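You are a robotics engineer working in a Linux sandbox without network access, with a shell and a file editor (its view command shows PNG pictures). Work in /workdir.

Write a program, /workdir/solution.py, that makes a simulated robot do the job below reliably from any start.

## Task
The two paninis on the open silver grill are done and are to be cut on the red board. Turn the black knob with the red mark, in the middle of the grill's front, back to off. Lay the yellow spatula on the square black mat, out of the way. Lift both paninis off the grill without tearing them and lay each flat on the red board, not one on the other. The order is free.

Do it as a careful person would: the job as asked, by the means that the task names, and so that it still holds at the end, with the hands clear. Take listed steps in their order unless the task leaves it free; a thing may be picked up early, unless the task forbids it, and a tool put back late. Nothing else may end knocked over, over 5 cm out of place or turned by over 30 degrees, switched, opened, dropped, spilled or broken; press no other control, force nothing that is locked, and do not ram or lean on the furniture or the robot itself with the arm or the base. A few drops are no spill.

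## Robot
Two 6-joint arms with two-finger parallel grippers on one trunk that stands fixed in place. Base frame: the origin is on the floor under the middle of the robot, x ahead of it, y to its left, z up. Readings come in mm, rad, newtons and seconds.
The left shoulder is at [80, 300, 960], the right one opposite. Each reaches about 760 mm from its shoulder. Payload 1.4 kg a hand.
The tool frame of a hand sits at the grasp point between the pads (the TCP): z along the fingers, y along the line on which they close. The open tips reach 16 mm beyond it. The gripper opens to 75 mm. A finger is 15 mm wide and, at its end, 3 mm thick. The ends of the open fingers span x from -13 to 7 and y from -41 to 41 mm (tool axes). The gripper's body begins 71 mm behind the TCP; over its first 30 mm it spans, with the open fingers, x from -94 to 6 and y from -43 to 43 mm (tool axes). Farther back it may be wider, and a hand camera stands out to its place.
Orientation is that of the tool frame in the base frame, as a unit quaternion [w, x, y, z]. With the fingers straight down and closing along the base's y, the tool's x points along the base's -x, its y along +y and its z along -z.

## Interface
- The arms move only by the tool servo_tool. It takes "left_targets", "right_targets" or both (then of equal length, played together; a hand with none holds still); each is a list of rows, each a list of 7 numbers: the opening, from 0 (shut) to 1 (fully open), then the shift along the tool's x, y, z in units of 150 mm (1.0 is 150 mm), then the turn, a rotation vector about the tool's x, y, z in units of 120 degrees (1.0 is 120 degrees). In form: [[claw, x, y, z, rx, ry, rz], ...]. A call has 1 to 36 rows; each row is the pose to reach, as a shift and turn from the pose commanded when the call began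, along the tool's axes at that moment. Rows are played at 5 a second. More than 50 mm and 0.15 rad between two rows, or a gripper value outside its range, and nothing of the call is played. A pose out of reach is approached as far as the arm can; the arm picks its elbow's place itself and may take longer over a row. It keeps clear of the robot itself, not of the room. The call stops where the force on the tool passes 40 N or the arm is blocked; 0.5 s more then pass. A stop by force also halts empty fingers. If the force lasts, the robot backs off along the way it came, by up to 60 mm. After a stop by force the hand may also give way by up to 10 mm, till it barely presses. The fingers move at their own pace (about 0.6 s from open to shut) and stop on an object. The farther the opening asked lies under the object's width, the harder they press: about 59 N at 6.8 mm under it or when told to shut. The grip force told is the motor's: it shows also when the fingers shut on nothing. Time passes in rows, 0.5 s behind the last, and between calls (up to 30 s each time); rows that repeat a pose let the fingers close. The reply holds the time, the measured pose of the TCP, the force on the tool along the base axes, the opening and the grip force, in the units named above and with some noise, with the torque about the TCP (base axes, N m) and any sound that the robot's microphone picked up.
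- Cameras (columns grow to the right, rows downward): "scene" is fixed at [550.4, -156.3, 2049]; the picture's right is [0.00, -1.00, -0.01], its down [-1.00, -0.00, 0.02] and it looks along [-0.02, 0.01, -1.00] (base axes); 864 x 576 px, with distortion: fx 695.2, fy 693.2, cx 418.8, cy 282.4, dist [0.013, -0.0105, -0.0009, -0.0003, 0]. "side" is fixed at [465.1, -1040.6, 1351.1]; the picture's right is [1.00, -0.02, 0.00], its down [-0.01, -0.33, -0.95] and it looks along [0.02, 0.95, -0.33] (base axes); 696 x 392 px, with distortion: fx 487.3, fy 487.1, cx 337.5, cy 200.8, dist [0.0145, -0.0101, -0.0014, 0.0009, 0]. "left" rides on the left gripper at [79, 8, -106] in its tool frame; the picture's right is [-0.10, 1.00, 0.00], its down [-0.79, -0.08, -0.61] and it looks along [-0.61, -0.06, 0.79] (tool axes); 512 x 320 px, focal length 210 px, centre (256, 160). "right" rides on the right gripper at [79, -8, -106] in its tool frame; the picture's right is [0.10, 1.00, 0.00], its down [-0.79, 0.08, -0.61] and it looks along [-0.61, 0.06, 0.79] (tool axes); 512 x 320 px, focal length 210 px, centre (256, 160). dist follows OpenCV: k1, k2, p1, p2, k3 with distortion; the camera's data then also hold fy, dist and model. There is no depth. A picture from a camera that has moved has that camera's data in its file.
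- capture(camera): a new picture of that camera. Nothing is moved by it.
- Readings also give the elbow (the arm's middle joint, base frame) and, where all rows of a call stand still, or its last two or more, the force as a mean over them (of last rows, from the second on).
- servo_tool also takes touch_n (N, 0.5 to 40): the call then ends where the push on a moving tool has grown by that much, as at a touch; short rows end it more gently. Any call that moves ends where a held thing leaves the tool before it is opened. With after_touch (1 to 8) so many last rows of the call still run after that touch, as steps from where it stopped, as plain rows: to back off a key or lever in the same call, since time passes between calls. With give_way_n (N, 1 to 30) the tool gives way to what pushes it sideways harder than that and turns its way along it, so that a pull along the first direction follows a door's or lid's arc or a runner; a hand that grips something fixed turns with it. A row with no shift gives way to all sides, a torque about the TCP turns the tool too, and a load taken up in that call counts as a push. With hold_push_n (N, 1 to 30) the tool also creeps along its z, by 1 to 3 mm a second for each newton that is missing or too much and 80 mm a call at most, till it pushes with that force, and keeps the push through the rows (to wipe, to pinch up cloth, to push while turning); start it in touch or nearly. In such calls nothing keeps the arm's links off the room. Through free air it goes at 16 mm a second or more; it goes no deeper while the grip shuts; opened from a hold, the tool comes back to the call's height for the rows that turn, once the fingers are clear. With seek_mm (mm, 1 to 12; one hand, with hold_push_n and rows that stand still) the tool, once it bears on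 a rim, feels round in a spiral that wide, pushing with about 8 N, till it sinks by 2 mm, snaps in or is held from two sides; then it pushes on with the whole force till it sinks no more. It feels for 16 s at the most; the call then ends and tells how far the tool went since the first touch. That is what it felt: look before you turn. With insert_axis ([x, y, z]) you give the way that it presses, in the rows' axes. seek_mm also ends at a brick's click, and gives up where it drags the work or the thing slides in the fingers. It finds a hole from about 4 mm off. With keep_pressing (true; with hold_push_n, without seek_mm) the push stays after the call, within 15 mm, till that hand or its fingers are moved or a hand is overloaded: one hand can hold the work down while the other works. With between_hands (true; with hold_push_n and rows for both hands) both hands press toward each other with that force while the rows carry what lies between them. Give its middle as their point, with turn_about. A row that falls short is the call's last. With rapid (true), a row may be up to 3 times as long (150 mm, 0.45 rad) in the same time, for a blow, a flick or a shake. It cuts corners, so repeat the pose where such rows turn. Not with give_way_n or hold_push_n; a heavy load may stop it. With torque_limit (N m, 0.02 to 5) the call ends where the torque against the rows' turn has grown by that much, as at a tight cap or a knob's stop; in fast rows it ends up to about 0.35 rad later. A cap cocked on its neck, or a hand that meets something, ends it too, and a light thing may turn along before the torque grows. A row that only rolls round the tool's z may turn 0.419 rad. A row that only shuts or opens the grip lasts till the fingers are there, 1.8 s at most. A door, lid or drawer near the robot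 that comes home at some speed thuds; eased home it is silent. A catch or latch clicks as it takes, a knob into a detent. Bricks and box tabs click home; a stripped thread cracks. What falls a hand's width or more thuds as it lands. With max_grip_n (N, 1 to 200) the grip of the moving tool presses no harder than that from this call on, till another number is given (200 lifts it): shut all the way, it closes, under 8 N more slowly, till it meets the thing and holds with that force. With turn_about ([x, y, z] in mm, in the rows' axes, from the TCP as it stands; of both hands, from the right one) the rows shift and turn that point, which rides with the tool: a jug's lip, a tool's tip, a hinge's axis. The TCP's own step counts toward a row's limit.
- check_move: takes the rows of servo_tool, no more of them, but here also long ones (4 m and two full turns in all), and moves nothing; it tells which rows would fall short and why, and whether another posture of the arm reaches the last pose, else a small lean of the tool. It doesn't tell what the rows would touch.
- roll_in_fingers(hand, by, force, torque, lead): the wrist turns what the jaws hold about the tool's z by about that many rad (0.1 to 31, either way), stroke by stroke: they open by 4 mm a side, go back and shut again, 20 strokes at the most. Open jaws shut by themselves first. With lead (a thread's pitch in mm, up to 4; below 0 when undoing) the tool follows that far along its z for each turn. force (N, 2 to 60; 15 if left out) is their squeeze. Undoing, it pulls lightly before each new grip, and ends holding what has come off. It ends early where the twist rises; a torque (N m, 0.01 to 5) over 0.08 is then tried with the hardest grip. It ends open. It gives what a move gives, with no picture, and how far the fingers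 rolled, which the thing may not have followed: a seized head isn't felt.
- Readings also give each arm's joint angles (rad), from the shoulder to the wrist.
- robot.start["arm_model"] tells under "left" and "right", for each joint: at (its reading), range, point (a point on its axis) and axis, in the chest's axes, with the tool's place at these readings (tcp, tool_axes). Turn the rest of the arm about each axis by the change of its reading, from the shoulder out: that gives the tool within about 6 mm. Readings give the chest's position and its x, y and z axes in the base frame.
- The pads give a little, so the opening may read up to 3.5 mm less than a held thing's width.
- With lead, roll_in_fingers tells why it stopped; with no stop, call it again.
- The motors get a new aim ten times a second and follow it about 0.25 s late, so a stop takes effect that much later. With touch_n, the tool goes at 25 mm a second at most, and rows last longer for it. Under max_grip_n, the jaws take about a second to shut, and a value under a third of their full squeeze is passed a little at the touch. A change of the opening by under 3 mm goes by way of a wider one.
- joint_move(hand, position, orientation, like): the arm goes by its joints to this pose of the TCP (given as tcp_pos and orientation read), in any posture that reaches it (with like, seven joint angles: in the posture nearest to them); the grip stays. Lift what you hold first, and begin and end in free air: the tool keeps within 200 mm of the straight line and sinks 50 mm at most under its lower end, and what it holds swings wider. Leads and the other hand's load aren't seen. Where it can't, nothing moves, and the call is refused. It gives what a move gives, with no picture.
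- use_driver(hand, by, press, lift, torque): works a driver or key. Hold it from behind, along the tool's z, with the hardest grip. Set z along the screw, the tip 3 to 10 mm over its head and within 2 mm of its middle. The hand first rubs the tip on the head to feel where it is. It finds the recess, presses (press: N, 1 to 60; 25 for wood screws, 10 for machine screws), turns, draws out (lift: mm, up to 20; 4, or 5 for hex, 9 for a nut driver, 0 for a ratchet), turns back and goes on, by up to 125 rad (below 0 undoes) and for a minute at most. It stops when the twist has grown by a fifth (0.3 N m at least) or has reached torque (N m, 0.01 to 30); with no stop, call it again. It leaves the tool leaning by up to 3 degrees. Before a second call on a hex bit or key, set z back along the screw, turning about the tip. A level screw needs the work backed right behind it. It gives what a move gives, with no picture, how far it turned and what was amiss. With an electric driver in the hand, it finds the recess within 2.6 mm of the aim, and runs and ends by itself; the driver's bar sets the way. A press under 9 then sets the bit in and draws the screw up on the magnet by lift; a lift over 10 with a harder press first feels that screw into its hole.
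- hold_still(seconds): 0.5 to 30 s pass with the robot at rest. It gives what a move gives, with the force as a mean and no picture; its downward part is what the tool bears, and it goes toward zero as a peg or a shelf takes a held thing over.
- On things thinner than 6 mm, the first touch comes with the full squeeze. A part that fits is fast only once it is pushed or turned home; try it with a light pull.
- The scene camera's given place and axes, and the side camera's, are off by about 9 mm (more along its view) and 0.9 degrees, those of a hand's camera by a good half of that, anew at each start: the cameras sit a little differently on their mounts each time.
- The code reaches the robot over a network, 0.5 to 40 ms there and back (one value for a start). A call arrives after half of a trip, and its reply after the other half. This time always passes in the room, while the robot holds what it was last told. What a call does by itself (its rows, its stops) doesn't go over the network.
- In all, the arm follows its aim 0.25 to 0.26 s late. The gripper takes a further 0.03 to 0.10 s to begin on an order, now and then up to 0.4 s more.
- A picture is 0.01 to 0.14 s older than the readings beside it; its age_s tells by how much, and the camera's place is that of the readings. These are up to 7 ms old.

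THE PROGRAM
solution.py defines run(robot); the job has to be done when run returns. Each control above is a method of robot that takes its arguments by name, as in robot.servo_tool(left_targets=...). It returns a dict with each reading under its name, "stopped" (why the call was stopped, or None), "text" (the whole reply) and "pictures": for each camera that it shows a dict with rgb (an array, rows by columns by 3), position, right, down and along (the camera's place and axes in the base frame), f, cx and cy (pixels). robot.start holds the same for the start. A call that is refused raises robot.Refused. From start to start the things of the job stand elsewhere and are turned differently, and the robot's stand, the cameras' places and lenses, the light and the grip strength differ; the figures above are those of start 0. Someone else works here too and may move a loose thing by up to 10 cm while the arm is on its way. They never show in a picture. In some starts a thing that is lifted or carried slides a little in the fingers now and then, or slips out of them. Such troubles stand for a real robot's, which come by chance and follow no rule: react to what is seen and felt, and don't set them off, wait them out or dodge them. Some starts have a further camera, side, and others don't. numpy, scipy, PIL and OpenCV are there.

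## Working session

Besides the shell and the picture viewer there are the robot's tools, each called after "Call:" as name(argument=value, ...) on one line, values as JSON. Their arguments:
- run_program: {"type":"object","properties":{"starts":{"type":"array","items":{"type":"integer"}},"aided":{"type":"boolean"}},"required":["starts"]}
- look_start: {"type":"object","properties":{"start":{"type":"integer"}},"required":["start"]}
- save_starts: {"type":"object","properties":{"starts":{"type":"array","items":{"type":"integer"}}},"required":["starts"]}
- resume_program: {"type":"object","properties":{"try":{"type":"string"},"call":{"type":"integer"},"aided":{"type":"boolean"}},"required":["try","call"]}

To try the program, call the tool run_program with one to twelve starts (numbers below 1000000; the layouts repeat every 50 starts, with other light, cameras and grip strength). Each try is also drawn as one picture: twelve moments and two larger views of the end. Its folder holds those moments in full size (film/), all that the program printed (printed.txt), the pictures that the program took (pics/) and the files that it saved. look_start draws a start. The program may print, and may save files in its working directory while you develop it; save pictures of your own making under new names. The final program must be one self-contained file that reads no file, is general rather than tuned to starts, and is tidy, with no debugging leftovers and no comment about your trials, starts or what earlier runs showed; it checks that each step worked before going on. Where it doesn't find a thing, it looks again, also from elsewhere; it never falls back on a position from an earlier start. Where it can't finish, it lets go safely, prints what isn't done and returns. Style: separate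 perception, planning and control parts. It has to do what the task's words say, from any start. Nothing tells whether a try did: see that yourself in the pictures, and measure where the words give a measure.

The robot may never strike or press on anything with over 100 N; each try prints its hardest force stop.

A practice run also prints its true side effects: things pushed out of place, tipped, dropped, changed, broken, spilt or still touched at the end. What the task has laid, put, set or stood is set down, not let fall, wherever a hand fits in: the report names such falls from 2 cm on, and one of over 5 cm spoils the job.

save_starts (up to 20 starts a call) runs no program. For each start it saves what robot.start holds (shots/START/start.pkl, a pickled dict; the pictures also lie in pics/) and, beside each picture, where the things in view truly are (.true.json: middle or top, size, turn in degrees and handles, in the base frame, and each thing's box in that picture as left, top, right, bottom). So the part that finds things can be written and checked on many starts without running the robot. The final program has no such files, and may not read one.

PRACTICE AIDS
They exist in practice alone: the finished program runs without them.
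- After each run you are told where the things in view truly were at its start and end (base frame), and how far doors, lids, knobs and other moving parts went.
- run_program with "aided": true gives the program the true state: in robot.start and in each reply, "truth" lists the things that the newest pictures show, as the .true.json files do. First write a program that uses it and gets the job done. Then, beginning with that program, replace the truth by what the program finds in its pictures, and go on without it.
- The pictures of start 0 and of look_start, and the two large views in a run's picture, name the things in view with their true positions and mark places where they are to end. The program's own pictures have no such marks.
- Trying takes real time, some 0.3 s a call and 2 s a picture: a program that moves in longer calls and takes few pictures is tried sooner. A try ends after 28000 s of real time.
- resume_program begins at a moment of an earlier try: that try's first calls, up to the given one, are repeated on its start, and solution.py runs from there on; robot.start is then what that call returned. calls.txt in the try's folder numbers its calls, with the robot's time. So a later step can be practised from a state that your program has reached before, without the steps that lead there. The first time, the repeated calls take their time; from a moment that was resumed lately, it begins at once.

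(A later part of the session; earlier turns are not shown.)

```bash
cd /workdir; cat src/e_arm.py src/f_job.py
```

```text
# ======================================================================================
# Control: one arm
# ======================================================================================

FAST, CAREFUL, SLOW = 1.0, 0.55, 0.2        # shares of the longest step that a row may take
ROW_LIMITS = np.array([47.0, 8.0])          # mm and degrees
NO_TRIM = Pose(np.zeros(3), np.eye(3))


def paced(way, speed):
    """Rows along a list of poses that start and end gently."""
    gaps = np.array([a.gap(b) for a, b in zip(way, way[1:])])
    effort = np.r_[0, np.cumsum((gaps / ROW_LIMITS).max(axis=1) / speed + 1e-6)]
    t = np.linspace(0, 1, int(1.4 * effort[-1]) + 2)[1:]
    marks = np.interp((t - 0.4 * np.sin(2 * np.pi * t) / (2 * np.pi)) * effort[-1], effort, range(len(way)))
    legs = np.minimum(marks.astype(int), len(way) - 2)
    return [way[leg].toward(way[leg + 1], mark - leg) for leg, mark in zip(legs, marks)]


class Arm:
    """Moves a hand to poses as they are read, making up for the friction of its soft joints."""

    def __init__(self, robot, hand):
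        self.robot, self.hand, self.reply = robot, hand, robot.start
        self.kinematics = Kinematics(robot.start, hand)
        self.camera = HandCamera(robot.start["pictures"][hand], self.pose, self.width)
        side = 1 if hand == "left" else -1
        self.home = Pose(np.array([270.0, side * 500.0, 1060.0]), hand_axes(side * 20, 15))
        self.opening = MAX_OPENING
        self.taken_at = None            # where the hand took what it holds
        self.target = self.pose         # where the hand should be
        self.command = self.pose        # what the robot was last told
        self.trim = NO_TRIM             # from the one to the other
        self.adrift = False             # whether the command is only known roughly

    @property
    def pose(self):
        w, x, y, z = self.reply[f"{self.hand}_orientation"]
        return Pose(np.array(self.reply[f"{self.hand}_tcp_pos"], float),
                    Rotation.from_quat([x, y, z, w]).as_matrix())

    @property
    def width(self):
        return self.reply[f"{self.hand}_gripper_width"]

    def _play(self, poses, **options):
        commands = [Pose(pose.p + self.trim.p, self.trim.R @ pose.R) for pose in poses]
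        lead_in = int(np.max(np.array(self.command.gap(commands[0])) / ROW_LIMITS))
        commands[:0] = [self.command.toward(commands[0], (i + 1) / (lead_in + 1)) for i in range(lead_in)]
        self.target = poses[-1]
        for first in range(0, len(commands), 36):
            part = commands[first:first + 36]
            steps = [self.command.inverse() @ command for command in part]
            rows = [np.r_[self.opening / MAX_OPENING, step.p / 150, rotvec(step.R) / np.radians(120)].tolist()
                    for step in steps]
            try:
                self.reply = self.robot.servo_tool(**{f"{self.hand}_targets": rows}, **options)
            except self.robot.Refused as refusal:
                self._give_up(f"a move was refused: {refusal}")
            self.command = part[-1]
            if DEBUG: self.report(len(rows))
            self._check_arrival()

    def _check_arrival(self):
        if "left the tool" in (self.reply["stopped"] or ""):
            self.taken_at = None
        distance, angle = self.pose.gap(Pose(self.command.p - self.trim.p, self.trim.R.T @ self.command.R))
        if self.reply["stopped"] or "out of reach" in self.reply["text"]:
            self.command, self.trim, self.adrift = self.pose, NO_TRIM, True
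        if self.reply["stopped"] or distance > 35 or angle > 12:
            self._give_up(self.reply["stopped"] or f"the {self.hand} hand fell short of its aim")

    def _give_up(self, reason):
        self.target, self.trim = self.pose, NO_TRIM
        raise Trouble(reason)

    def anchor(self):
        """After a move that was cut short, tell the robot in absolute terms where the hand belongs."""
        if self.adrift:
            x, y, z, w = Rotation.from_matrix(self.target.R).as_quat()
            with suppress(self.robot.Refused):
                self.reply = self.robot.joint_move(
                    hand=self.hand, position=self.target.p.tolist(), orientation=[w, x, y, z],
                    like=list(self.reply[f"{self.hand}_joint angles"]))
                self.command, self.trim, self.adrift = self.target, NO_TRIM, False
                if DEBUG: self.report(0)

    def follow(self, *legs, speed=CAREFUL):
        """Each leg is a list of poses; the hand slows down between legs."""
        rows, start = [], self.target
        for leg in legs:
            rows += paced([start] + leg, speed)
            start = leg[-1]
        self._play(rows)

    def move(self, *goals, speed=CAREFUL):
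        self.follow(*[[goal] for goal in goals], speed=speed)

    def travel(self, goal, obstacles, load=None):
        """Go to a pose over the obstacles; load is the shape of what is held."""
        shape = np.vstack([hand_body(self.hand), finger_tips(MAX_OPENING)] + ([] if load is None else [load]))
        margins = (25, 12) if load is None else (25, 15, 5)
        routes = (plan_route(self.kinematics, self.target, goal, shape, obstacles, margin) for margin in margins)
        route = next(filter(None, routes), None)
        if route is None:
            raise Trouble(f"the {self.hand} arm finds no free way")
        self.trim = NO_TRIM
        self.follow(route, speed=FAST if load is None else CAREFUL)

    def lift(self, goal):
        """Friction works the other way now, so the trim of the way down is dropped."""
        self.trim = NO_TRIM
        self.move(self.kinematics.drawn_in(goal, 16), speed=SLOW)

    def withdraw(self):
        """Draw the fingers back and up, which also bends a stretched arm."""
        with suppress(Trouble):
            self.move(self.kinematics.drawn_in(self.target.advanced(-35).shifted(20 * UP), 25))

    def settle(self, tolerance, rounds=3):
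        """Shift the command until the reading matches the target."""
        for _ in range(rounds):
            distance, angle = self.pose.gap(self.target)
            if distance < tolerance and angle < tolerance:
                return
            shift = np.clip(self.target.p - self.pose.p, -12, 12)
            spin = np.clip(rotvec(self.target.R @ self.pose.R.T), -0.05, 0.05)
            self.trim = Pose(np.clip(self.trim.p + shift, -22, 22), rot(spin) @ self.trim.R)
            self._play([self.target])

    def relax(self):
        """Aim at where the hand is, so that it no longer leans on what it holds."""
        self.target, self.trim = self.pose, NO_TRIM
        self._play([self.target])

    def shut(self, force):
        """Close the fingers with that force; returns how wide the held thing is."""
        self.opening = 0.0
        for _ in range(3):
            with suppress(Trouble):
                self._play([self.target] * 2, max_grip_n=force)
                if self.reply[f"{self.hand}_grasp_force"] > 0.5 * force:
                    break
        self.taken_at = self.pose
        return self.width

    def open(self, opening=MAX_OPENING):
        self.opening, self.taken_at = opening, None
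        self._play([self.target])

    def look(self):
        picture = self.robot.capture(camera=self.hand)["pictures"][self.hand]
        return self.camera.view(picture, self.pose, self.width)


# ======================================================================================
# Control: the job
# ======================================================================================

def need(found, complaint):
    if found is None:
        raise Trouble(complaint)
    return found


class Job:
    ATTEMPTS = {"knob": 4, "spatula": 8, "paninis": 9}

    def __init__(self, robot):
        self.robot = robot
        self.arms = {hand: Arm(robot, hand) for hand in ("right", "left")}
        self.reach = {hand: arm.kinematics for hand, arm in self.arms.items()}
        self.advance = overhead_advance(overhead_view(robot.start["pictures"]["scene"]))
        self.drift = np.zeros(3)        # the overhead camera's error, as measured at the knob
        self.scene = read_scene(Scene(), self.overhead(robot.start))
        self.knob = None

    def work(self):
        steps = {"knob": self.switch_off, "spatula": self.move_spatula, "paninis": self.serve_panini}
        attempts = Counter()
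        if not self.scene.complete:
            self.survey()
        while todo := [name for name in self.left_to_do() if attempts[name] < self.ATTEMPTS[name]]:
            attempts[todo[0]] += 1
            try:
                steps[todo[0]]()
            except Trouble as trouble:
                print(f"{todo[0]}: {trouble}")
                self.let_go()
            self.survey()
        for complaint in self.left_to_do().values():
            print(f"Not done: {complaint}.")

    def left_to_do(self):
        scene, todo = self.scene, {}
        if not (self.knob and self.knob.off):
            todo["knob"] = "the knob is not at off"
        if not (scene.spatula and scene.mat and spatula_margin(scene.spatula, scene.mat) > -12):
            todo["spatula"] = "the spatula is not on the mat"
        if not scene.board or len(scene.paninis) < 2 or unserved(scene):
            todo["paninis"] = "the paninis are not both on the board"
        return todo

    # Looking and keeping safe ----------------------------------------------------------

    def overhead(self, reply=None):
        reply = reply or self.robot.capture(camera="scene")
        view = overhead_view(reply["pictures"]["scene"], self.advance)
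        view.pose = view.pose.shifted(self.drift)
        return view

    def views(self):
        """The counter from overhead; then again, and from each raised hand."""
        yield self.overhead()
        yield self.overhead()
        for hand, lookout in LOOKOUTS:
            with suppress(Trouble):
                self.arms[hand].travel(lookout, self.scene.obstacles)
                yield self.arms[hand].look()
            self.park()

    def survey(self):
        self.park()
        scene = Scene()
        for view in self.views():
            scene = read_scene(scene, view)
            if scene.complete:
                break
        self.scene = replace(scene, plate=scene.plate or self.scene.plate)
        self.park()
        if DEBUG: self.tell()

    def park(self):
        for arm in self.arms.values():
            for _ in range(3):
                if arm.target.gap(arm.home)[0] < 30:
                    arm.anchor()
                    break
                try:
                    arm.travel(arm.home, self.scene.obstacles)
                except Trouble:
                    arm.withdraw()

    def let_go(self):
        """After a failed step: put back what is still held, open the hands and draw them away."""
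        for arm in self.arms.values():
            if arm.taken_at and arm.width > 8:
                with suppress(Trouble):
                    if arm.target.gap(arm.taken_at)[0] > 60:
                        z = max(arm.taken_at.p[2] + PANINI_LIFT, arm.target.p[2])
                        arm.move(arm.target.at_height(z), arm.taken_at.at_height(z))
                    arm.move(arm.taken_at, speed=SLOW)
            if arm.target.gap(arm.home)[0] > 30:
                with suppress(Trouble):
                    arm.open(KNOB_OPENING if arm.width < 13 else MAX_OPENING)
                arm.withdraw()
            arm.opening = MAX_OPENING

    # The knob --------------------------------------------------------------------------

    def find_knob(self, arm):
        """Look at the grill's front, from other places too if need be."""
        guess = self.knob.pose if self.knob else knob_pose(need(self.scene.plate, "the grill is not in sight"))
        for shift in ([0, 0, 0], [-40, 20, 10], [-40, -20, 10]):
            arm.travel(knob_view(guess).shifted(shift), self.scene.obstacles)
            knob = measure_knob(arm.look(), guess, (0,) if self.knob else (-30, -15, 0, 15, 30))
            if knob and (knob.lit or self.knob):
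                if not self.knob:
                    self.drift = (knob.pose.p - guess.p) * [1, 1, 0]
                self.knob = knob
                return knob
        raise Trouble("the knob with the red mark is not in sight")

    def switch_off(self):
        arm = self.arms["right"]
        knob = self.find_knob(arm)
        if knob.off:
            return
        arm.opening = 50.0
        arm.travel(knob_grasp(knob.pose, knob.angle, 25), [COUNTER])
        arm.settle(2.5)
        knob = need(measure_knob(arm.look(), knob.pose), "the knob is not between the fingers")
        standoff = self.grip_bar(arm, knob)
        arm.follow([knob_grasp(knob.pose, angle, standoff) for angle in np.linspace(knob.angle, -2.0, 20)])
        arm.relax()
        arm.target = arm.target.shifted(-5 * knob.pose.R[:, 0])
        arm.open(KNOB_OPENING)
        arm.move(arm.target.shifted(-25 * knob.pose.R[:, 0]))
        arm.opening = MAX_OPENING
        if not self.find_knob(arm).off:
            raise Trouble(f"the knob stands at {self.knob.angle:.0f} degrees")

    @staticmethod
    def grip_bar(arm, knob):
        """The fingers' gap tells whether they hold the bar, sit on its broad foot or have missed it."""
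        arm.opening, standoff = KNOB_OPENING, 0.0
        arm.move(knob_grasp(knob.pose, knob.angle, 18), speed=SLOW)
        for _ in range(3):
            arm.move(knob_grasp(knob.pose, knob.angle, standoff), speed=SLOW)
            arm.settle(2.5, rounds=2)
            if DEBUG: arm.look()
            width = arm.shut(KNOB_GRIP)
            if 4 < width < 13:
                return standoff
            arm.open(KNOB_OPENING)
            standoff += 5 if width > 4 else -5
        raise Trouble("the fingers missed the knob's bar")

    # Carrying --------------------------------------------------------------------------

    def carry(self, arm, load, choose_place, lift):
        """Bring the load over its place; choose anew if the board or the mat has been moved."""
        for _ in range(3):
            place = need(choose_place(self.scene), "there is no place to lay it")
            arm.travel(place.shifted(lift * UP), self.scene.obstacles, load)
            before = self.scene
            self.scene = follow_surfaces(before, self.overhead())
            if self.scene is before:
                arm.settle(4, rounds=2)
                return place
        raise Trouble("its place keeps moving")

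    # The spatula -----------------------------------------------------------------------

    def move_spatula(self):
        spatula = need(self.scene.spatula, "the spatula is not in sight")
        need(self.scene.mat, "the mat is not in sight")
        transfer = need(plan_spatula(self.scene, self.reach), "no hand can take it to the mat")
        arm, hold = self.arms[transfer.hand], transfer.hold
        arm.travel(spatula_view(spatula @ hold), self.scene.obstacles)
        seen = need(measure_spatula(arm.look(), spatula), "it is not where it was")
        grasp = seen @ hold
        arm.opening = SPATULA_OPENING
        arm.move(grasp.advanced(-35))
        arm.settle(3, rounds=2)
        arm.move(grasp, speed=SLOW)
        arm.settle(4, rounds=2)
        if DEBUG: arm.look()
        if not 12 < arm.shut(SPATULA_GRIP) < 32:
            raise Trouble("the fingers missed its neck")
        hold = hold.at_height(arm.pose.p[2] - spatula.p[2])
        arm.lift(arm.target.shifted(SPATULA_LIFT * UP))
        self.scene = replace(self.scene, spatula=None)
        place = self.carry(arm, spatula_load(hold), lambda scene: spatula_place(scene, arm.kinematics, transfer, hold), 35)
        arm.move(place.shifted(-10 * UP), speed=SLOW)
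        arm.open(SPATULA_OPENING)
        arm.move(place.shifted(45 * UP))
        arm.opening = MAX_OPENING
        self.scene = replace(self.scene, spatula=place @ hold.inverse())

    # The paninis -----------------------------------------------------------------------

    def serve_panini(self):
        need(self.scene.board, "the board is not in sight")
        pinches = ((panini, plan_pinch(self.scene, self.reach, panini)) for panini in unserved(self.scene))
        panini, pinch = need(next((pair for pair in pinches if pair[1]), None), "none is in sight and in reach")
        if DEBUG: print("PINCH", pinch, panini.pose.p, panini.pose.yaw)
        arm = self.arms[pinch.hand]
        self.pinch_panini(arm, panini, pinch)
        height = arm.pose.p[2] - pinch.tool(panini.pose, 0).p[2]
        arm.lift(lifted(arm.target))
        if DEBUG: arm.look()
        self.scene = self.scene.without(panini)
        place = self.carry(arm, pinch.load, lambda scene: plan_serving(scene, arm.kinematics, panini, pinch), PANINI_LIFT)
        if DEBUG: arm.look()
        place = place.shifted(height * UP)
        arm.move(place.shifted(-9 * UP), speed=SLOW)
        if DEBUG: arm.look()
        arm.open()
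        back = -unit(place.R[:, 2] * [1, 1, 0])
        arm.move(place.shifted(15 * UP + 25 * back), place.shifted(65 * UP + 40 * back))

    def pinch_panini(self, arm, panini, pinch):
        """Slide the open fingers along its sides until it fills them, and squeeze it lightly.

        If they sink in far, they have only the upper slice and must go lower.
        """
        arm.travel(pinch.view(panini.pose), self.scene.obstacles)
        lying = need(measure_panini(arm.look(), panini), "it is not where it was")
        arm.move(pinch.tool(lying, 78))
        arm.settle(3, rounds=2)
        if DEBUG: arm.look()
        arm.move(pinch.tool(lying, 62), speed=SLOW)
        arm.settle(2.5, rounds=1)
        arm.move(pinch.tool(lying, PINCH_PUSH), speed=SLOW)
        arm.settle(3, rounds=1)
        if DEBUG: arm.look()
        for least_width in (53, 50, 44):
            if least_width < arm.shut(PANINI_GRIP) < 72:
                return
            arm.open()
            arm.move(arm.target.advanced(4.5), speed=SLOW)
            arm.settle(2, rounds=1)
        raise Trouble("the fingers found no good hold on it")


def run(robot):
    Job(robot).work()
```

```bash
cd /workdir; cat src/b_see.py src/c_hand.py
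```

```text
# ======================================================================================
# Perception: pictures, colours and contours
# ======================================================================================

def ramp(values, low, high):
    return np.clip((values - low) / (high - low), 0, 1).astype(np.float32)


def counter_colour(pixels):
    """The colour of the pale counter among these pixels, which serves as white."""
    pixels = pixels.reshape(-1, 3).astype(float)
    top = pixels.max(axis=1)
    pale = (pixels.min(axis=1) > 0.55 * top) & (top > max(np.median(top), 0.7 * np.percentile(top, 90)))
    unclipped = pale & (top < 250)
    chosen = unclipped if unclipped.sum() > 200 else pale
    return np.median(pixels[chosen], axis=0) if chosen.any() else np.full(3, 200.0)


class View:
    """One picture with its camera, and maps from 0 to 1 of the colours that matter."""

    def __init__(self, picture, mount_shift=(0.0, 0.0, 0.0)):
        self.rgb = np.asarray(picture["rgb"])
        axes = np.array([picture["right"], picture["down"], picture["along"]], float).T
        self.pose = Pose(np.asarray(picture["position"], float) + axes @ mount_shift, axes)
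        self.focal = np.array([picture["f"], picture.get("fy", picture["f"])], float)
        self.centre = np.array([picture["cx"], picture["cy"]], float)
        self.dist = np.asarray(picture.get("dist", np.zeros(5)), float)
        self.visible = np.ones(self.rgb.shape[:2], np.float32)

    def balance(self, white):
        r, g, b = np.moveaxis(self.rgb / white, 2, 0)
        total = r + g + b + 0.15
        self.light = (total / 3 - 0.05).astype(np.float32)
        self.yellowness = cv2.GaussianBlur((g - b) / total, (0, 0), 0.6)
        self.redness = cv2.GaussianBlur((r - g) / total, (0, 0), 0.6)
        return self

    @property
    def dark(self):
        """On a log scale, so that an edge is as strong in shadow as in full light."""
        return ramp(np.log(self.light + 0.02), np.log(1.1), np.log(0.25)) * ramp(self.redness, 0.16, 0.1)

    @property
    def red(self):
        return ramp(self.redness, 0.08, 0.16) * ramp(self.yellowness, 0.06, 0.03)

    @property
    def yellow(self):
        return ramp(self.yellowness - 0.5 * self.redness, 0.1, 0.17)

    @property
    def crumb(self):
        """The toasted face of a panini, without its browner crust."""
        return (ramp(self.yellowness, 0.04, 0.07) * ramp(self.yellowness, 0.2, 0.15)
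                * ramp(self.redness, 0.12, 0.08) * ramp(self.light, 0.25, 0.4))

    @property
    def bread(self):
        """All of a panini: face, crust and filling."""
        return (ramp(self.yellowness + self.redness, 0.05, 0.12) * ramp(self.light, 0.08, 0.2)
                * (1 - self.red * ramp(self.redness, 0.15, 0.2)))

    def project(self, points):
        local = self.pose.local(points)
        x, y = np.moveaxis(local[..., :2] / np.maximum(local[..., 2:], 1.0), -1, 0)
        k1, k2, p1, p2, k3 = self.dist
        r2 = np.minimum(x * x + y * y, 4.0)
        gain = 1 + r2 * (k1 + r2 * (k2 + r2 * k3))
        bent = np.stack([x * gain + 2 * p1 * x * y + p2 * (r2 + 2 * x * x),
                         y * gain + 2 * p2 * x * y + p1 * (r2 + 2 * y * y)], axis=-1)
        return bent * self.focal + self.centre


def sample(image, pixels):
    pixels = pixels.astype(np.float32)
    return cv2.remap(image, pixels[..., 0], pixels[..., 1], cv2.INTER_LINEAR)


class Grid:
    """The working part of the counter as seen from straight above: rows are x, columns y."""

    LOW, HIGH = np.array([200.0, -900.0]), np.array([900.0, 600.0])

    def __init__(self, view, z, step):
        self.step = step
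        x, y = np.meshgrid(*map(np.arange, self.LOW, self.HIGH, (step, step)), indexing="ij")
        self.points = np.stack([x, y, np.full_like(x, z)], axis=-1)
        self.pixels = view.project(self.points)

    def warp(self, image):
        return sample(image, self.pixels)

    def place(self, cells):
        """Base x and y of (column, row) cells."""
        return self.LOW + self.step * np.asarray(cells, float)[..., ::-1]


def traced(*outlines):
    """Contour of a thin thing: its outlines themselves, with outward normals in the picture."""
    def normals(pixels):
        along = unit(np.roll(pixels, -1, axis=0) - np.roll(pixels, 1, axis=0))
        return np.sign(cv2.contourArea(pixels.astype(np.float32), oriented=True)) * along[:, ::-1] * [1, -1]

    def contour(view, pose):
        return np.vstack(outlines), np.vstack([normals(view.project(pose.apply(o))) for o in outlines])
    return contour


def silhouette(solid):
    """Contour of a convex thing, given by points on its surface."""
    def contour(view, pose):
        pixels = view.project(pose.apply(solid))
        hull = cv2.convexHull(pixels.astype(np.float32), returnPoints=False)[:, 0]
        rim = resample(np.column_stack([10 * pixels, solid])[hull], 80)
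        return traced(rim[:, 2:])(view, pose)
    return contour


def find_edges(view, image, pixels, normals, reach):
    """Along each normal, the offset and strength of the best step down from inside to out."""
    offsets = np.arange(-reach - 1.5, reach + 1.6, 0.5)
    line = pixels[:, None] + offsets[:, None] * normals[:, None]
    values, clear = sample(image, line), sample(view.visible, line) > 0.9
    steps = (values[:, :-6] - values[:, 6:]) * clear[:, :-6] * clear[:, 6:]
    offsets = offsets[3:-3]
    best = offsets[np.argmax(steps * np.exp(-0.5 * (offsets / reach) ** 2), axis=1)]
    near = np.maximum(steps, 0) ** 2 * (np.abs(offsets - best[:, None]) <= 2) + 1e-9
    strength = np.sqrt(near.max(axis=1))
    return (near * offsets).sum(axis=1) / near.sum(axis=1), strength, clear[:, len(clear[0]) // 2]


def fit_contour(view, image, contour, pose, spread, reaches, start=None, noise=0.7):
    """Move a pose until the thing's contour lies on the edges of a colour map.

    spread holds the expected errors of the pose: shifts in mm, then turns in degrees,
    along the base axes.  Returns the pose and the share of the visible contour that fits.
    """
    spread = np.array(spread, float) * np.r_[1, 1, 1, np.radians([1, 1, 1])]

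    def moved(x):
        return Pose(pose.p + (x * spread)[:3], rot((x * spread)[3:]) @ pose.R)

    start = start or pose
    x = np.r_[start.p - pose.p, rotvec(start.R @ pose.R.T)] / np.where(spread > 0, spread, np.inf)
    for reach in reaches:
        points, normals = contour(view, moved(x))
        pixels = view.project(moved(x).apply(points))
        offsets, strength, seen = find_edges(view, image, pixels, normals, reach)
        slopes = np.column_stack([
            ((view.project(moved(x + 0.01 * e).apply(points)) - pixels) * normals).sum(axis=1) / 0.01
            for e in np.eye(6)])
        step = np.zeros(6)
        for width in (reach, reach / 2, max(reach / 4, 1.0)):
            misses = offsets - slopes @ step
            weights = ramp(strength, 0.1, 0.5) / (1 + (misses / width) ** 2) ** 2
            weights = weights * 20 / (len(points) * noise ** 2)
            step = np.linalg.solve(slopes.T @ (weights[:, None] * slopes) + np.eye(6),
                                   slopes.T @ (weights * offsets) - x)
        x = x + step
    fits = (strength > 0.2) & (np.abs(misses) < 2.0)
    return moved(x), fits.sum() / max(seen.sum(), 0.4 * len(seen))


def find_flat(view, image, outline, z, period, band, height_spread=0.0):
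    """Search the counter for a shape lying at height z; its pose, or None."""
    grid = Grid(view, z + outline[:, 2].mean(), 4.0)
    half = int((np.linalg.norm(outline[:, :2], axis=1).max() + band) / grid.step) + 2
    plan = cv2.copyMakeBorder(grid.warp(image), half, half, half, half, cv2.BORDER_REPLICATE)
    brush = cv2.getStructuringElement(cv2.MORPH_ELLIPSE, (2 * int(band / grid.step) + 1,) * 2)
    peaks = []
    for yaw in np.arange(-period / 2, period / 2, 3.0):
        shape = np.zeros((2 * half + 1,) * 2, np.uint8)
        corners = (outline @ turn(UP, yaw).T)[:, 1::-1] / grid.step + half
        cv2.fillPoly(shape, [np.round(corners * 16).astype(np.int32)], 1, shift=4)
        inner, outer = shape - cv2.erode(shape, brush), cv2.dilate(shape, brush) - shape
        template = (inner / inner.sum() - outer / outer.sum()).astype(np.float32)
        _, score, _, cell = cv2.minMaxLoc(cv2.matchTemplate(plan, template, cv2.TM_CCORR))
        peaks.append((score, Pose.flat(*grid.place(cell), z, yaw)))
    fits = [(*fit_contour(view, image, traced(outline), pose, (10, 10, height_spread, 0, 0, 4), (8, 5, 3)), score)
            for score, pose in sorted(peaks, key=lambda peak: -peak[0])[:12]]
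    pose, share, score = max(fits, key=lambda fit: fit[1] + fit[2])
    return pose if share > 0.5 and score > 0.2 else None


# ======================================================================================
# Perception: the overhead camera
# ======================================================================================

@dataclass(frozen=True)
class Panini:
    pose: Pose              # at the middle of its underside, x along its length
    outline: np.ndarray     # in that frame

    @property
    def footprint(self):
        return self.pose.apply(self.outline)


def overhead_view(picture, advance=0.0):
    """advance: how much farther along its view the camera truly sits."""
    view = View(picture, (0.0, 0.0, advance))
    return view.balance(counter_colour(Grid(view, COUNTER_Z, 8.0).warp(view.rgb)[15:-12]))


def overhead_advance(view):
    """The camera's error along its view, from the size at which it shows the board."""
    board = find_board(view, height_spread=25.0)
    return 0.0 if board is None else float((board.p[2] - BOARD_Z) / -view.pose.R[2, 2])


def find_board(view, height_spread=0.0):
    return find_flat(view, view.red, resample(rectangle(BOARD_SIZE), 120), BOARD_Z, 180, 28, height_spread)


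def find_mat(view):
    return find_flat(view, view.dark, resample(rectangle(MAT_SIZE), 120), MAT_Z, 180, 28)


def find_plate(view):
    return find_flat(view, view.dark, resample(rectangle(PLATE_SIZE), 120), PLATE_Z, 180, 24)


def find_spatula(view, support):
    """support(points) gives the height of what lies under those points."""
    pose = find_flat(view, view.yellow, SPATULA_OUTLINE, MAT_Z, 360, 12)
    return pose and pose.at_height(support(pose.apply(SPATULA_FEET)).mean())


def find_paninis(view, support):
    grid = Grid(view, PLATE_Z, 1.5)
    faces = (cv2.GaussianBlur(grid.warp(view.crumb), (0, 0), 1.0) > 0.5).astype(np.uint8)
    faces = cv2.morphologyEx(faces, cv2.MORPH_CLOSE, np.ones((2, 2), np.uint8))
    faces = cv2.morphologyEx(faces, cv2.MORPH_OPEN, cv2.getStructuringElement(cv2.MORPH_ELLIPSE, (21, 21)))
    eye, paninis = view.pose.p, []
    for contour in cv2.findContours(faces, cv2.RETR_EXTERNAL, cv2.CHAIN_APPROX_NONE)[0]:
        rays = np.insert(grid.place(contour[:, 0]), 2, PLATE_Z, axis=1) - eye
        floor = PLATE_Z
        for _ in range(3):
            top = eye + rays * (floor + PANINI_THICKNESS - eye[2]) / rays[:, 2:]
            floor = support(top.mean(axis=0, keepdims=True))[0]
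        m = cv2.moments(top[:, :2].astype(np.float32))
        if not 4500 < m["m00"] < 13000:
            continue
        yaw = np.degrees(np.arctan2(2 * m["mu11"], m["mu20"] - m["mu02"])) / 2
        pose = Pose.flat(m["m10"] / m["m00"], m["m01"] / m["m00"], floor, yaw)
        outline = resample(pose.local(top) * [1, 1, 0], 192).reshape(48, 4, 3).mean(axis=1)
        paninis.append(Panini(pose, outline))
    return paninis



# ======================================================================================
# Perception: the hand cameras
# ======================================================================================

def finger_rims(opening):
    return [(FINGER + [0, opening / 2, 0]) * [1, side, 1] for side in (1, -1)]


class HandCamera:
    """Takes its white from the counter and its true place from the fingers that it shows."""

    def __init__(self, picture, tool, opening):
        view = View(picture)
        grid = Grid(view, COUNTER_Z, 4.0)
        x, y = np.moveaxis(grid.points[..., :2] - tool.p[:2], -1, 0)
        self.white = counter_colour(grid.warp(view.rgb)[(np.abs(x - 150) < 70) & (np.abs(y) < 330)])
        self.shades, self.mount_shift = [], np.zeros(3)
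        self.learn_mount(picture, tool, opening)

    def view(self, picture, tool, opening):
        self.learn_mount(picture, tool, opening)
        view = View(picture, self.mount_shift).balance(self.white)
        body = np.array(list(itertools.product((6, -94), (-45, 45), (-54, -80))))
        hidden = np.zeros(view.visible.shape, np.uint8)
        for part in (*finger_rims(opening), body):
            cv2.fillConvexPoly(hidden, cv2.convexHull(view.project(tool.apply(part)).astype(np.int32)), 1)
        view.visible = 1.0 - cv2.dilate(hidden, np.ones((5, 5), np.uint8)).astype(np.float32)
        return view

    def learn_mount(self, picture, tool, opening):
        """In the mean of several pictures the open fingers stay sharp and the rest fades."""
        if opening < MAX_OPENING - 2:
            return
        view = View(picture)
        self.shades.append(-np.log(view.rgb.mean(axis=2, dtype=np.float32) + 8))
        fingers = traced(*[resample(rim, 80) for rim in finger_rims(opening)])
        seen, share = search_contour(view, np.mean(self.shades, axis=0), fingers, tool,
                                     (4, 4, 4, 0.1, 0.1, 0.1), (-6, 0, 6))
        if DEBUG: self.share = share
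        if share > 0.3:
            self.mount_shift = (tool.p - seen.p) @ view.pose.R


def search_contour(view, image, contour, guess, spread, shifts, favoured=lambda pose: False):
    """The best fit from starts that are shifted across the view by these lengths."""
    starts = [guess.shifted(view.pose.R[:, :2] @ shift) for shift in itertools.product(shifts, shifts)]
    fits = [fit_contour(view, image, contour, guess, spread, (12, 8, 5, 3), start) for start in starts]
    best, _ = max(fits, key=lambda fit: fit[1] + 0.3 * favoured(fit[0]))
    return fit_contour(view, image, contour, guess, spread, (5, 3, 3), best)


@dataclass(frozen=True)
class Knob:
    pose: Pose              # at the middle of its disc: x inward along its axis, z toward off
    angle: float            # degrees clockwise from off
    lit: bool               # its red mark glows while the grill is on

    @property
    def off(self):
        return abs(self.angle) < 6 and not self.lit


def knob_pose(plate):
    return plate @ Pose(KNOB_OFFSET, np.column_stack([KNOB_AXIS, [0, 1, 0], np.cross(KNOB_AXIS, [0, 1, 0])]))


def panel_patch(view, image, knob, height):
    """A map as seen on a plane in front of the knob's disc, with the places left and up of it."""
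    left, up = np.meshgrid(np.arange(-110, 110, 0.5), np.arange(-70, 70, 0.5))
    pixels = view.project(knob.apply(np.stack([np.full_like(up, -height), left, up], axis=-1)))
    clear = cv2.erode(sample(view.visible, pixels), np.ones((9, 9), np.uint8)) > 0.9
    return sample(image, pixels), clear, left, up


def line_direction(patch, region, left, up, angles):
    """Of these angles, clockwise from up, the one along which a patch has the straightest edges."""
    to_up, to_left = (slope[region] for slope in np.gradient(cv2.GaussianBlur(patch, (0, 0), 1.5)))
    left, up = left[region], up[region]

    def sharpness(angle):
        c, s = np.cos(np.radians(angle)), np.sin(np.radians(angle))
        sums = np.bincount((10 * (left * c + up * s) + 1500).astype(int), to_left * c + to_up * s, 3000)
        return (gaussian_filter1d(sums, 5.0) ** 2).sum()

    return float(max(angles, key=sharpness))


def corrected_range(view, knob):
    """Move the knob along the line of sight until the grill's front shows at its true height."""
    patch, clear, left, up = panel_patch(view, view.light, knob, 0.0)
    clear &= np.abs(left) < 90
    counts, up = clear.sum(axis=1), up[:, 0]
    slope = np.gradient(gaussian_filter1d((patch * clear).sum(axis=1) / np.maximum(counts, 1), 1.5))
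    slope *= minimum_filter1d(counts, 9) > 20
    top, bottom = np.argmin(slope * (np.abs(up - 34) < 6)), np.argmax(slope * (np.abs(up + 37) < 6))
    scale = PANEL_HEIGHT / max(up[top] - up[bottom], 1.0)
    return knob.shifted((scale - 1) * (knob.p - view.pose.p)) if abs(scale - 1) < 0.09 else knob


def measure_knob(view, guess, shifts=(0,)):
    """The black disc near a guess, preferring one that bears a red mark; or None."""
    bearings = np.linspace(0, 2 * np.pi, 48, endpoint=False)
    rim = traced(KNOB_RADIUS * np.column_stack([0 * bearings, np.sin(bearings), np.cos(bearings)]))
    shade, mark = np.log(view.light + 0.05), ramp(view.redness, 0.12, 0.25)

    def glows(pose):
        patch, _, left, up = panel_patch(view, mark, pose, KNOB_BAR_HEIGHT)
        return patch[np.hypot(left, up) < KNOB_RADIUS].sum() > 20

    pose, share = search_contour(view, ramp(shade, -0.3, -1.9), rim, guess, (12, 12, 12, 0, 0, 0), shifts, glows)
    if DEBUG: print(f"   knob share {share:.2f} {pose.p}", end=" ")
    if share < 0.5:
        return None
    patch, clear, left, up = panel_patch(view, shade, pose, 0.0)
    casing = line_direction(patch, clear & (np.abs(up) > 29), left, up, np.arange(80, 100, 0.5)) - 90
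    pose = corrected_range(view, pose @ Pose(np.zeros(3), turn([1, 0, 0], casing)))
    patch, clear, left, up = panel_patch(view, shade, pose, 0.7 * KNOB_BAR_HEIGHT)
    angle = line_direction(patch, clear & (np.hypot(left, up) < 14), left, up, range(-45, 135))
    if DEBUG: print(f"{pose.p} casing {casing:.1f} angle {angle:.1f} lit {glows(pose)}")
    return Knob(pose, angle, glows(pose))


def measure_spatula(view, guess):
    pose, share = search_contour(view, view.yellow, traced(SPATULA_OUTLINE), guess,
                                 (12, 12, 7, 3, 3, 4), (-15, 0, 15))
    if DEBUG: print(f"   spatula share {share:.2f} {pose.p - guess.p} {pose.yaw - guess.yaw:.1f}")
    level = Pose.flat(0, 0, 0, pose.yaw)
    return level.shifted(pose.apply(SPATULA_NECK) - level.apply(SPATULA_NECK)) if share > 0.55 else None


def measure_panini(view, guess):
    """Where it lies, or None.  Its picture tells the bearing well, but the range only roughly."""
    solid = np.vstack([guess.outline + UP * z for z in (1.0, PANINI_THICKNESS - 1.0)])
    pose, share = search_contour(view, view.bread, silhouette(solid), guess.pose,
                                 (8, 8, 6, 2, 2, 3), (-12, 0, 12))
    sight = unit(pose.p - view.pose.p)
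    farther = (pose.p - guess.pose.p) @ sight
    if DEBUG: print(f"   panini share {share:.2f} {pose.p - guess.pose.p} farther {farther:.1f} {np.degrees(rotvec(pose.R @ guess.pose.R.T))}")
    return Pose(pose.p - 0.6 * farther * sight, guess.pose.R) if share > 0.6 and abs(farther) < 35 else None
```

```bash
cd /workdir; ls dev runs; cat dev/build.sh dev/s.py dev/f.sh dev/t5.py dev/t21.py dev/lib.py; cat dev/ed.py
```

```text
dev:
arm0.py
build.sh
debug.py
e1.py
e2.py
e3.py
e4.py
ed.py
f.sh
geo.py
kin.py
lib.py
mk.sh
mont.py
p.py
r.py
s.py
t1.py
t10.py
t11.py
t12.py
t13.py
t14.py
t15.py
t16.py
t17.py
t18.py
t19.py
t2.py
t20.py
t21.py
t3.py
t4.py
t5.py
t6.py
t7.py
t8.py
t9.py
tab.py
v.py
w.py
x_grip.py
z.py

runs:
003_start0
004_start0
005_start0
006_start0
007_start0
007_start1
008_start0
008_start2
008_start25
008_start5
009_start3
009_start4
009_start5
009_start7
009_start8
009_start9
010_start10
010_start11
010_start12
010_start13
010_start4
010_start7
010_start8
010_start9
011_start14
011_start15
011_start16
011_start17
011_start18
011_start19
011_start20
011_start21
011_start22
011_start23
011_start24
011_start25
012_start19
013_start19
014_start20
015_start14
015_start15
015_start16
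015_start19
015_start20
015_start23
#!/bin/bash
# build.sh dev [extra.py] | final
cd /workdir
if [ "$1" = dev ]; then cat src/[a-z]_*.py $2 dev/debug.py > solution.py
else cat src/[a-z]_*.py | python3 -c "
import sys
out=[];skip=None
for l in sys.stdin:
    ind=len(l)-len(l.lstrip())
    if skip is not None and l.strip() and ind>skip: continue
    skip=None
    if l.lstrip().startswith('if DEBUG'): skip=ind; continue
    out.append(l)
sys.stdout.write(''.join(out))" > solution.py; fi
python3 -m py_compile solution.py && wc -l solution.py
import sys,glob,re
# short digest of the logs of a run
for f in sorted(glob.glob(f'/workdir/runs/{sys.argv[1]}/printed.txt'),key=lambda f:int(f.split('start')[-1].split('/')[0])):
    L=open(f).read().split('\n'); out=[]
    for l in L:
        if re.match(r'(knob|spatula|paninis|Not done|Traceback|\w*Error)',l): out.append('!! '+l[:90])
        elif ' shut ' in l: out.append('w'+re.search(r' w([\d.]+)',l).group(1))
        elif 'knob share' in l and 'angle' in l: out.append('k'+re.search(r'angle (\S+)',l).group(1))
        elif 'spatula share' in l: out.append('S'+l.split()[2])
        elif 'panini share' in l: out.append('P'+l.split()[2]+'/'+re.search(r'farther (\S+)',l).group(1))
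        elif 'out of reach' in l: out.append('OOR@'+l.split()[0])
        elif ' n0 ' in l: out.append('anchor')
    sc=[l for l in L if l.startswith('SCENE')]
    print(f.split('/')[-2],' '.join(out),'||',re.sub(r'\s+',' ',sc[-1][sc[-1].index(' S '):]) if sc else '')
#!/bin/bash
# f.sh run t0 t1 [width]
grep -v 'hover' /workdir/runs/$1/printed.txt | sed -E 's/ +/ /g; s/stops so far.*//' | awk -v a="$2" -v b="$3" '{t=$1+0; if(t>0) on=(t>=a&&t<=b)} on' | cut -c1-${4:-170}
exec(open('lib.py').read())
def quat(q): return Rotation.from_quat([q[1],q[2],q[3],q[0]]).as_matrix()
def desc(tool,k): 
    z=tool.R[:,2]; return f"{tool.p} q={np.round(k.solve(tool),2).tolist()}"
for s in range(int(sys.argv[1]),int(sys.argv[2])):
    d=load(s); arms={h:Kinematics(d,h) for h in ('right','left')}
    if s==0:
        for h,k in arms.items():
            q=k.rest+np.random.uniform(-.4,.4,6); print(k.links,k.wrist,k.shoulder,np.round(k.zero,3).tolist(),np.round(k.solve(k.forward(q))-q,4).tolist())
    v=overhead_view(d['pictures']['scene']); v=overhead_view(d['pictures']['scene'],overhead_advance(v))
    T=json.load(open(f'/workdir/shots/{s}/pics/000_scene.true.json'))['things']; pv=[t for t in T if t['name']=='function dial'][0]['pivot']
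    e=(np.array(pv)-knob_pose(find_plate(v)).p)*[1,1,0]; v.pose=v.pose.shifted(e)
    sc=Scene(find_plate(v),find_board(v),find_mat(v)); sc=replace(sc,spatula=find_spatula(v,sc.support),paninis=tuple(sorted(find_paninis(v,sc.support),key=lambda p:-p.pose.p[1])))
    K=knob_pose(sc.plate); way=[knob_view(K)]+[knob_grasp(K,a,o) for a in (85,40,-12) for o in (0,30)]
    print(s,'knob',arms['right'].reaches(way,5),round(rise(knob_grasp(K,-10),hand_body('right'),[COUNTER],0)),end=' ')
    t=time.time(); 
    for i in range(2):
        tr=plan_spatula(sc,arms)
        if not tr: print('NONE',end=' '); break
        z=tr.hold.R[:,2]; print(tr.hand[0],max(sp for sp in range(0,80,4) if arms[tr.hand].reaches([spatula_view(p@tr.hold) for p in (sc.spatula,tr.goal)],sp)),f"t{np.degrees(np.arcsin(abs(z[0]))):.0f} l{np.degrees(np.arcsin(abs(tr.hold.R[2,1]))):.0f}",tr.goal.p.round(),round(tr.goal.yaw),end=' | ')
        sc=replace(sc,spatula=tr.goal)
        if spatula_margin(tr.goal,sc.mat)>0: break
    print(f'{time.time()-t:.1f}s',end=' ');t=time.time()
    for p in sc.paninis*(len(sys.argv)>3):
        pi=plan_pinch(sc,arms,p)
        if not pi: print('NOPINCH',end=' '); continue
        sc=sc.without(p); tool=plan_serving(sc,arms[pi.hand],p,pi)
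        hd=np.degrees(np.arctan2(tool.R[1,2],tool.R[0,2])); c=tool.p+42*turn(UP,hd)[:,0]
        q=replace(p,pose=Pose.flat(c[0],c[1],921,hd-pi.heading)); sc=replace(sc,paninis=sc.paninis+(q,))
        print(pi.heading,pi.tilt,(q.pose.p-sc.board.p)[:2].round(),round(hd),round(np.degrees(np.arccos(-tool.R[2,2]))),round(panini_margin(q,sc)),end=' | ')
    print(f'{time.time()-t:.1f}s')
from lib import *
r=Run('/workdir/runs/010_start10'); sc=read_scene(Scene(),overhead_view(r.start['pictures']['scene'],r.adv))
arms={h:Kinematics(r.start,h) for h in ('right','left')}
for x in (400,450,600,650,690):
  for y in (-200,-100,50):
    o=[]
    for yaw in (90,-90,45,135,0,180):
        t=time.time(); tr=plan_spatula(replace(sc,spatula=laid_spatula(sc,x,y,yaw)),arms)
        o.append(f"{yaw}:"+(f"{tr.hand[0]}{'M' if tr.onto_mat else 'R'} t{np.degrees(np.arcsin(abs(tr.hold.R[0,2]))):.0f} l{np.degrees(np.arcsin(abs(tr.hold.R[2,1]))):.0f}" if tr else '---')+(f"({time.time()-t:.0f}s)" if time.time()-t>2 else ''))
    print(x,y,' | '.join(o),flush=True)
import glob
DEBUG=False
for _f in sorted(glob.glob('/workdir/src/[a-z]_*.py')): exec(compile(open(_f).read(),_f,'exec'))
from mont import *
import json,time
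np.set_printoptions(precision=1,suppress=True,linewidth=170)
def quat(q): return Rotation.from_quat([q[1],q[2],q[3],q[0]]).as_matrix()
def tcp(d,h): return Pose(np.array(d[h+'_tcp_pos'],float),quat(d[h+'_orientation']))
class Run:
        s.path=path; s.start=d=pickle.load(open(path+'/start.pkl','rb'))
        s.cam={h:HandCamera(d['pictures'][h],tcp(d,h),d[h+'_gripper_width']) for h in ('left','right')}
        s.files=sorted(glob.glob(path+'/c[0-9][0-9]_*.pkl'))
        s.adv=overhead_advance(overhead_view(d['pictures']['scene']))
    def get(s,n):
        f=[f for f in s.files if f'/c{n:02d}_' in f][0]; r=pickle.load(open(f,'rb')); h=list(r['pictures'])[0]; d=r['reading']
        v=overhead_view(r['pictures'][h],s.adv) if h=='scene' else s.cam[h].view(r['pictures'][h],tcp(d,h),d[h+'_gripper_width'])
        return v,r
def things(r,name): return [t for t in r.get('truth',[]) if t['name']==name and 'centre' in t]
def sub(f,a,b):
    f='/workdir/src/'+f; s=open(f).read(); assert s.count(a)==1,(f,a,s.count(a)); open(f,'w').write(s.replace(a,b))
def between(f,a,b,new):
    f='/workdir/src/'+f; s=open(f).read(); assert s.count(a)==1,(f,a,s.count(a)); i=s.index(a); j=s.index(b,i) if b else len(s); open(f,'w').write(s[:i]+new+s[j:])
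```

```bash
cd /workdir; cat dev/debug.py; grep -n 'PINCH' runs/015_start*/printed.txt; sed -n '/PINCH/,$p' runs/015_start19/printed.txt | grep -v hover | sed -E 's/ +/ /g' | cut -c1-230 | head -50
```

```text
# ---- development only ----
import pickle, traceback
DEBUG = True
np.set_printoptions(precision=1, suppress=True, linewidth=200)
_seen = set()
def _truth(r):
    global _seen
    out = []
    for t in r.get('truth', []):
        if t['name'] == 'function dial': out.append(f"K{t['now']}")
        if t['name'] == 'panini': out.append('P' + ','.join(str(int(v)) for v in t['centre']))
        if t['name'] in ('table mat', 'plastic board') and 'centre' in t: out.append(t['name'][-3].upper() + ','.join(str(int(v)) for v in t['centre']))
        if 'spatula' in t['name']: out.append('S' + ','.join(str(int(v)) for v in t['centre']) + f"/{t.get('yaw')}/{t.get('tilt')}")
    new = [o for o in out if o not in _seen]; _seen = set(out)
    return ' '.join(new)
def _report(s, n):
    r, h = s.reply, s.hand
    import inspect
    who = [f.function for f in inspect.stack()[2:5]]
    e = s.pose.p - s.target.p
    extra = [x for x in r['text'].split('\n') if not x.startswith(('left_', 'right_', 'time', 'chest', 'stopped')) and 'joints allow' not in x]
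    print(f"{r['time']:.1f} {h[0]} {who[1] if who[0]=='follow' else who[0]} n{n} p{s.pose.p.round().astype(int)} e{e} {s.pose.gap(s.target)[1]:.1f}d F{np.round(r[h+'_force']).astype(int)} M{np.round(np.array(r[h+'_moment'])*100).astype(int)} w{s.width} g{r[h+'_grasp_force']} {_truth(r)} {r['stopped'] or ''} {' | '.join(extra)}")
Arm.report = _report
def _tell(j):
    s = j.scene; f = lambda p: p and f"{p.p.round().astype(int)}{p.yaw:.0f}"
    print("SCENE", "G", f(s.plate), "B", f(s.board), "M", f(s.mat), "S", f(s.spatula), s.spatula and s.mat and round(spatula_margin(s.spatula, s.mat)), [(f(p.pose), s.board and round(panini_margin(p, s))) for p in s.paninis])
Job.tell = _tell
class Recorder:
    def __init__(s, robot): s._r = robot; s._last = robot.start; s._n = 0
    def __getattr__(s, k): return getattr(s._r, k)
    def servo_tool(s, **kw):
        s._last = s._r.servo_tool(**kw); return s._last
    def capture(s, **kw):
        r = s._r.capture(**kw); s._n += 1
        pickle.dump({**r, 'reading': s._last}, open(f"c{s._n:02d}_{kw['camera']}.pkl", 'wb')); print(f"   pic c{s._n:02d}_{kw['camera']}")
        return r
_run = run
def run(robot):
    pickle.dump(robot.start, open('start.pkl', 'wb'))
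    try: _run(Recorder(robot))
    except Exception: print(traceback.format_exc())
    print(' ' * 3000, end='END')
runs/015_start14/printed.txt:61:PINCH Pinch(hand='right', heading=0, tilt=45) [ 614.4 -457.6 1004. ] -36.87619560811766
runs/015_start14/printed.txt:96:PINCH Pinch(hand='right', heading=10, tilt=55) [ 612.5 -591.9 1004. ] -55.44301627763122
runs/015_start15/printed.txt:64:PINCH Pinch(hand='right', heading=0, tilt=45) [ 613.3 -406.2 1004. ] -34.87626346392732
runs/015_start15/printed.txt:100:PINCH Pinch(hand='right', heading=10, tilt=50) [ 610.5 -541.5 1004. ] -54.92520576807275
runs/015_start16/printed.txt:65:PINCH Pinch(hand='right', heading=0, tilt=45) [ 611.9 -457.6 1004. ] -36.08474595946606
runs/015_start16/printed.txt:99:PINCH Pinch(hand='right', heading=10, tilt=55) [ 610.  -593.3 1004. ] -53.9438950464548
runs/015_start19/printed.txt:63:PINCH Pinch(hand='right', heading=0, tilt=45) [ 609.2 -460.4 1004. ] -38.74081697515854
runs/015_start19/printed.txt:91:PINCH Pinch(hand='right', heading=10, tilt=55) [ 607.2 -597.1 1004. ] -54.93603166715574
runs/015_start20/printed.txt:65:PINCH Pinch(hand='right', heading=0, tilt=45) [ 619.2 -456.2 1004. ] -34.947393950812426
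runs/015_start20/printed.txt:92:PINCH Pinch(hand='right', heading=10, tilt=55) [ 616.7 -590.6 1004. ] -53.553374989923846
runs/015_start23/printed.txt:64:PINCH Pinch(hand='right', heading=0, tilt=45) [ 616.  -462.1 1004. ] -36.058246263795304
runs/015_start23/printed.txt:91:PINCH Pinch(hand='right', heading=10, tilt=55) [ 614.5 -596.3 1004. ] -54.29595637224774
PINCH Pinch(hand='right', heading=0, tilt=45) [ 609.2 -460.4 1004. ] -38.74081697515854
85.6 r travel n11 p[ 540 -405 1041] e[ 1.3 -0.6 -8.9] 1.5d F[ 6 -1 3] M[2 7 4] w74.7 g0.0 
 pic c14_right
 panini share 0.89 [12.3 2.6 17.4] farther 5.5 [-1.1 -5.2 0.6]
86.7 r move n2 p[ 556 -406 1044] e[-1.5 1. 0.9] 0.3d F[-8 0 -3] M[ 3 -5 3] w74.7 g0.0 
 pic c15_right
88.0 r move n3 p[ 570 -414 1045] e[-0.8 2.7 2.3] 0.5d F[-7 2 -3] M[ 0 -11 -1] w74.7 g0.0 P620,-458,1024 
88.7 r settle n1 p[ 570 -416 1044] e[-0. 1.1 1.1] 0.2d F[-7 2 -4] M[ 0 -4 -4] w74.7 g0.1 P621,-458,1024 
90.2 r move n5 p[ 594 -436 1044] e[ 0.5 -1. 1.4] 0.5d F[-9 2 -4] M[-2 -6 -4] w74.7 g0.6 P643,-463,1024 
 pic c16_right
93.8 r shut n2 p[ 594 -438 1045] e[ 1.1 -2.3 2. ] 0.5d F[-7 2 0] M[-4 -7 -2] w43.3 g5.4 P646,-463,1024 
94.8 r open n1 p[ 594 -437 1045] e[ 0.8 -2. 1.8] 0.5d F[-3 2 -1] M[-3 1 -1] w75.1 g0.1 P646,-464,1024 
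95.5 r move n1 p[ 596 -438 1040] e[ 0.6 -0.7 0.1] 0.5d F[-9 1 -4] M[-5 2 0] w75.1 g0.1 
97.9 r shut n2 p[ 598 -439 1041] e[ 2.6 -1.4 1. ] 0.4d F[3 0 2] M[2 0 0] w49.6 g5.0 P649,-465,1024 
98.8 r open n1 p[ 598 -439 1040] e[ 2. -1.3 0.2] 0.5d F[-4 1 -2] M[-4 -3 -2] w74.7 g0.0 P649,-466,1024 
99.6 r move n1 p[ 600 -442 1039] e[ 1.9 -2.1 2.5] 0.2d F[-10 2 -5] M[ -4 -10 -4] w74.7 g0.0 
100.5 r settle n1 p[ 600 -441 1034] e[ 2.5 -1.9 -2.1] 0.3d F[13 -1 6] M[ 1 12 0] w74.7 g0.0 
102.7 r shut n2 p[ 600 -440 1034] e[ 1.6 -0.6 -3. ] 0.2d F[3 0 3] M[2 0 2] w52.5 g5.1 K-0.4 P650,-467,1024 
105.2 r move n10 p[ 563 -424 1070] e[ -0.1 -0.3 -16. ] 2.6d F[-3 -1 -5] M[ 5 -4 7] w46.2 g4.5 P612,-454,1044 
 pic c17_right
109.9 r travel n18 p[ 565 -154 1001] e[ 2. -7. 9.2] 0.7d F[-8 -5 -6] M[11 -2 2] w12.2 g0.0 K-0.3 P601,-214,941 stopped in row 18 (right hand): the held thing left the tool; the commanded pose is now the measured one 
paninis: stopped in row 18 (right hand): the held thing left the tool; the commanded pose is now the measured one
110.8 r open n1 p[ 566 -154 1002] e[ 1.2 -0.5 0.8] 0.4d F[-2 0 -2] M[-4 -1 -3] w26.3 g0.1 
112.2 r move n4 p[ 536 -146 1039] e[ 3.6 -1. -6.9] 0.6d F[-1 -2 -2] M[6 1 6] w26.3 g0.0 
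115.8 r travel n15 p[ 273 -505 1058] e[ 2.9 -5. -1.8] 0.3d F[ 6 -3 4] M[-9 1 -8] w75.1 g0.0 
116.5 r park n0 p[ 272 -502 1059] e[ 1.5 -2.5 -0.7] 0.3d F[ 2 -3 3] M[-3 -1 4] w75.1 g0.1 
 pic c18_scene
SCENE G [ 634 -531 1004]-0 B [ 540 -188 921]-0 M [529 182 916]2 S [532 165 916]137 15 [('[ 592 -222 921]-83', 32), ('[ 607 -597 1004]-55', -348)]
PINCH Pinch(hand='right', heading=10, tilt=55) [ 607.2 -597.1 1004. ] -54.93603166715574
120.0 r travel n11 p[ 542 -534 1052] e[-1.4 -0.3 3.3] 0.3d F[ 4 -2 4] M[5 8 3] w75.1 g0.0 
 pic c19_right
 panini share 0.72 [ 0.7 10.1 16.3] farther -8.0 [ 1.2 -0.1 -1.7]
120.9 r move n1 p[ 552 -535 1039] e[-3.8 0.3 -0.4] 0.7d F[-6 3 -4] M[2 7 3] w75.1 g0.1 
121.6 r settle n1 p[ 557 -536 1042] e[ 0.9 -0.7 2.9] 0.4d F[-6 2 -3] M[1 5 4] w75.1 g0.1 
122.4 r settle n1 p[ 558 -535 1042] e[ 1.9 -0.1 2.4] 0.8d F[ 6 -5 3] M[6 9 7] w75.1 g0.1 
 pic c20_right
123.6 r move n3 p[ 570 -543 1041] e[2.7 3.2 1.9] 1.2d F[-10 3 -4] M[ 0 -7 -5] w75.1 g0.0 
124.3 r settle n1 p[ 568 -548 1040] e[ 0.4 -1.4 0.9] 0.3d F[-5 2 -3] M[ -2 -10 -6] w75.1 g0.0 
125.9 r move n5 p[ 588 -566 1038] e[-0.5 0.8 -1.3] 0.3d F[-8 3 -4] M[-4 -5 -6] w75.1 g0.0 P628,-602,1024 
 pic c21_right
127.9 r shut n2 p[ 590 -568 1038] e[ 2.2 -1. -1.1] 0.3d F[ 6 -2 4] M[ 6 11 0] w60.7 g5.8 P631,-603,1024 
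130.6 r move n8 p[ 574 -555 1080] e[-4. 1.1 -9.2] 1.9d F[-4 1 -4] M[ 4 -3 2] w54.4 g5.3 P612,-594,1047 
 pic c22_right
136.9 r travel n27 p[ 421 -165 988] e[ 0.8 2.4 -3.1] 0.8d F[ 2 -1 0] M[0 8 8] w45.9 g4.7 P468,-220,962 
 pic c23_scene
137.9 r settle n1 p[ 420 -168 990] e[ 0.2 0. -1.1] 0.3d F[4 3 0] M[ 6 -1 -1] w45.9 g5.6 P467,-221,964 
 pic c24_right
140.4 r move n7 p[ 419 -168 952] e[-0.8 -0.6 5.7] 1.3d F[0 1 2] M[-1 -8 1] w42.5 g6.2 P468,-225,944 
 pic c25_right
141.4 r open n1 p[ 418 -169 952] e[-1.5 -1. 5. ] 1.2d F[1 1 1] M[ 0 5 -5] w74.7 g0.1 P469,-227,941 
```

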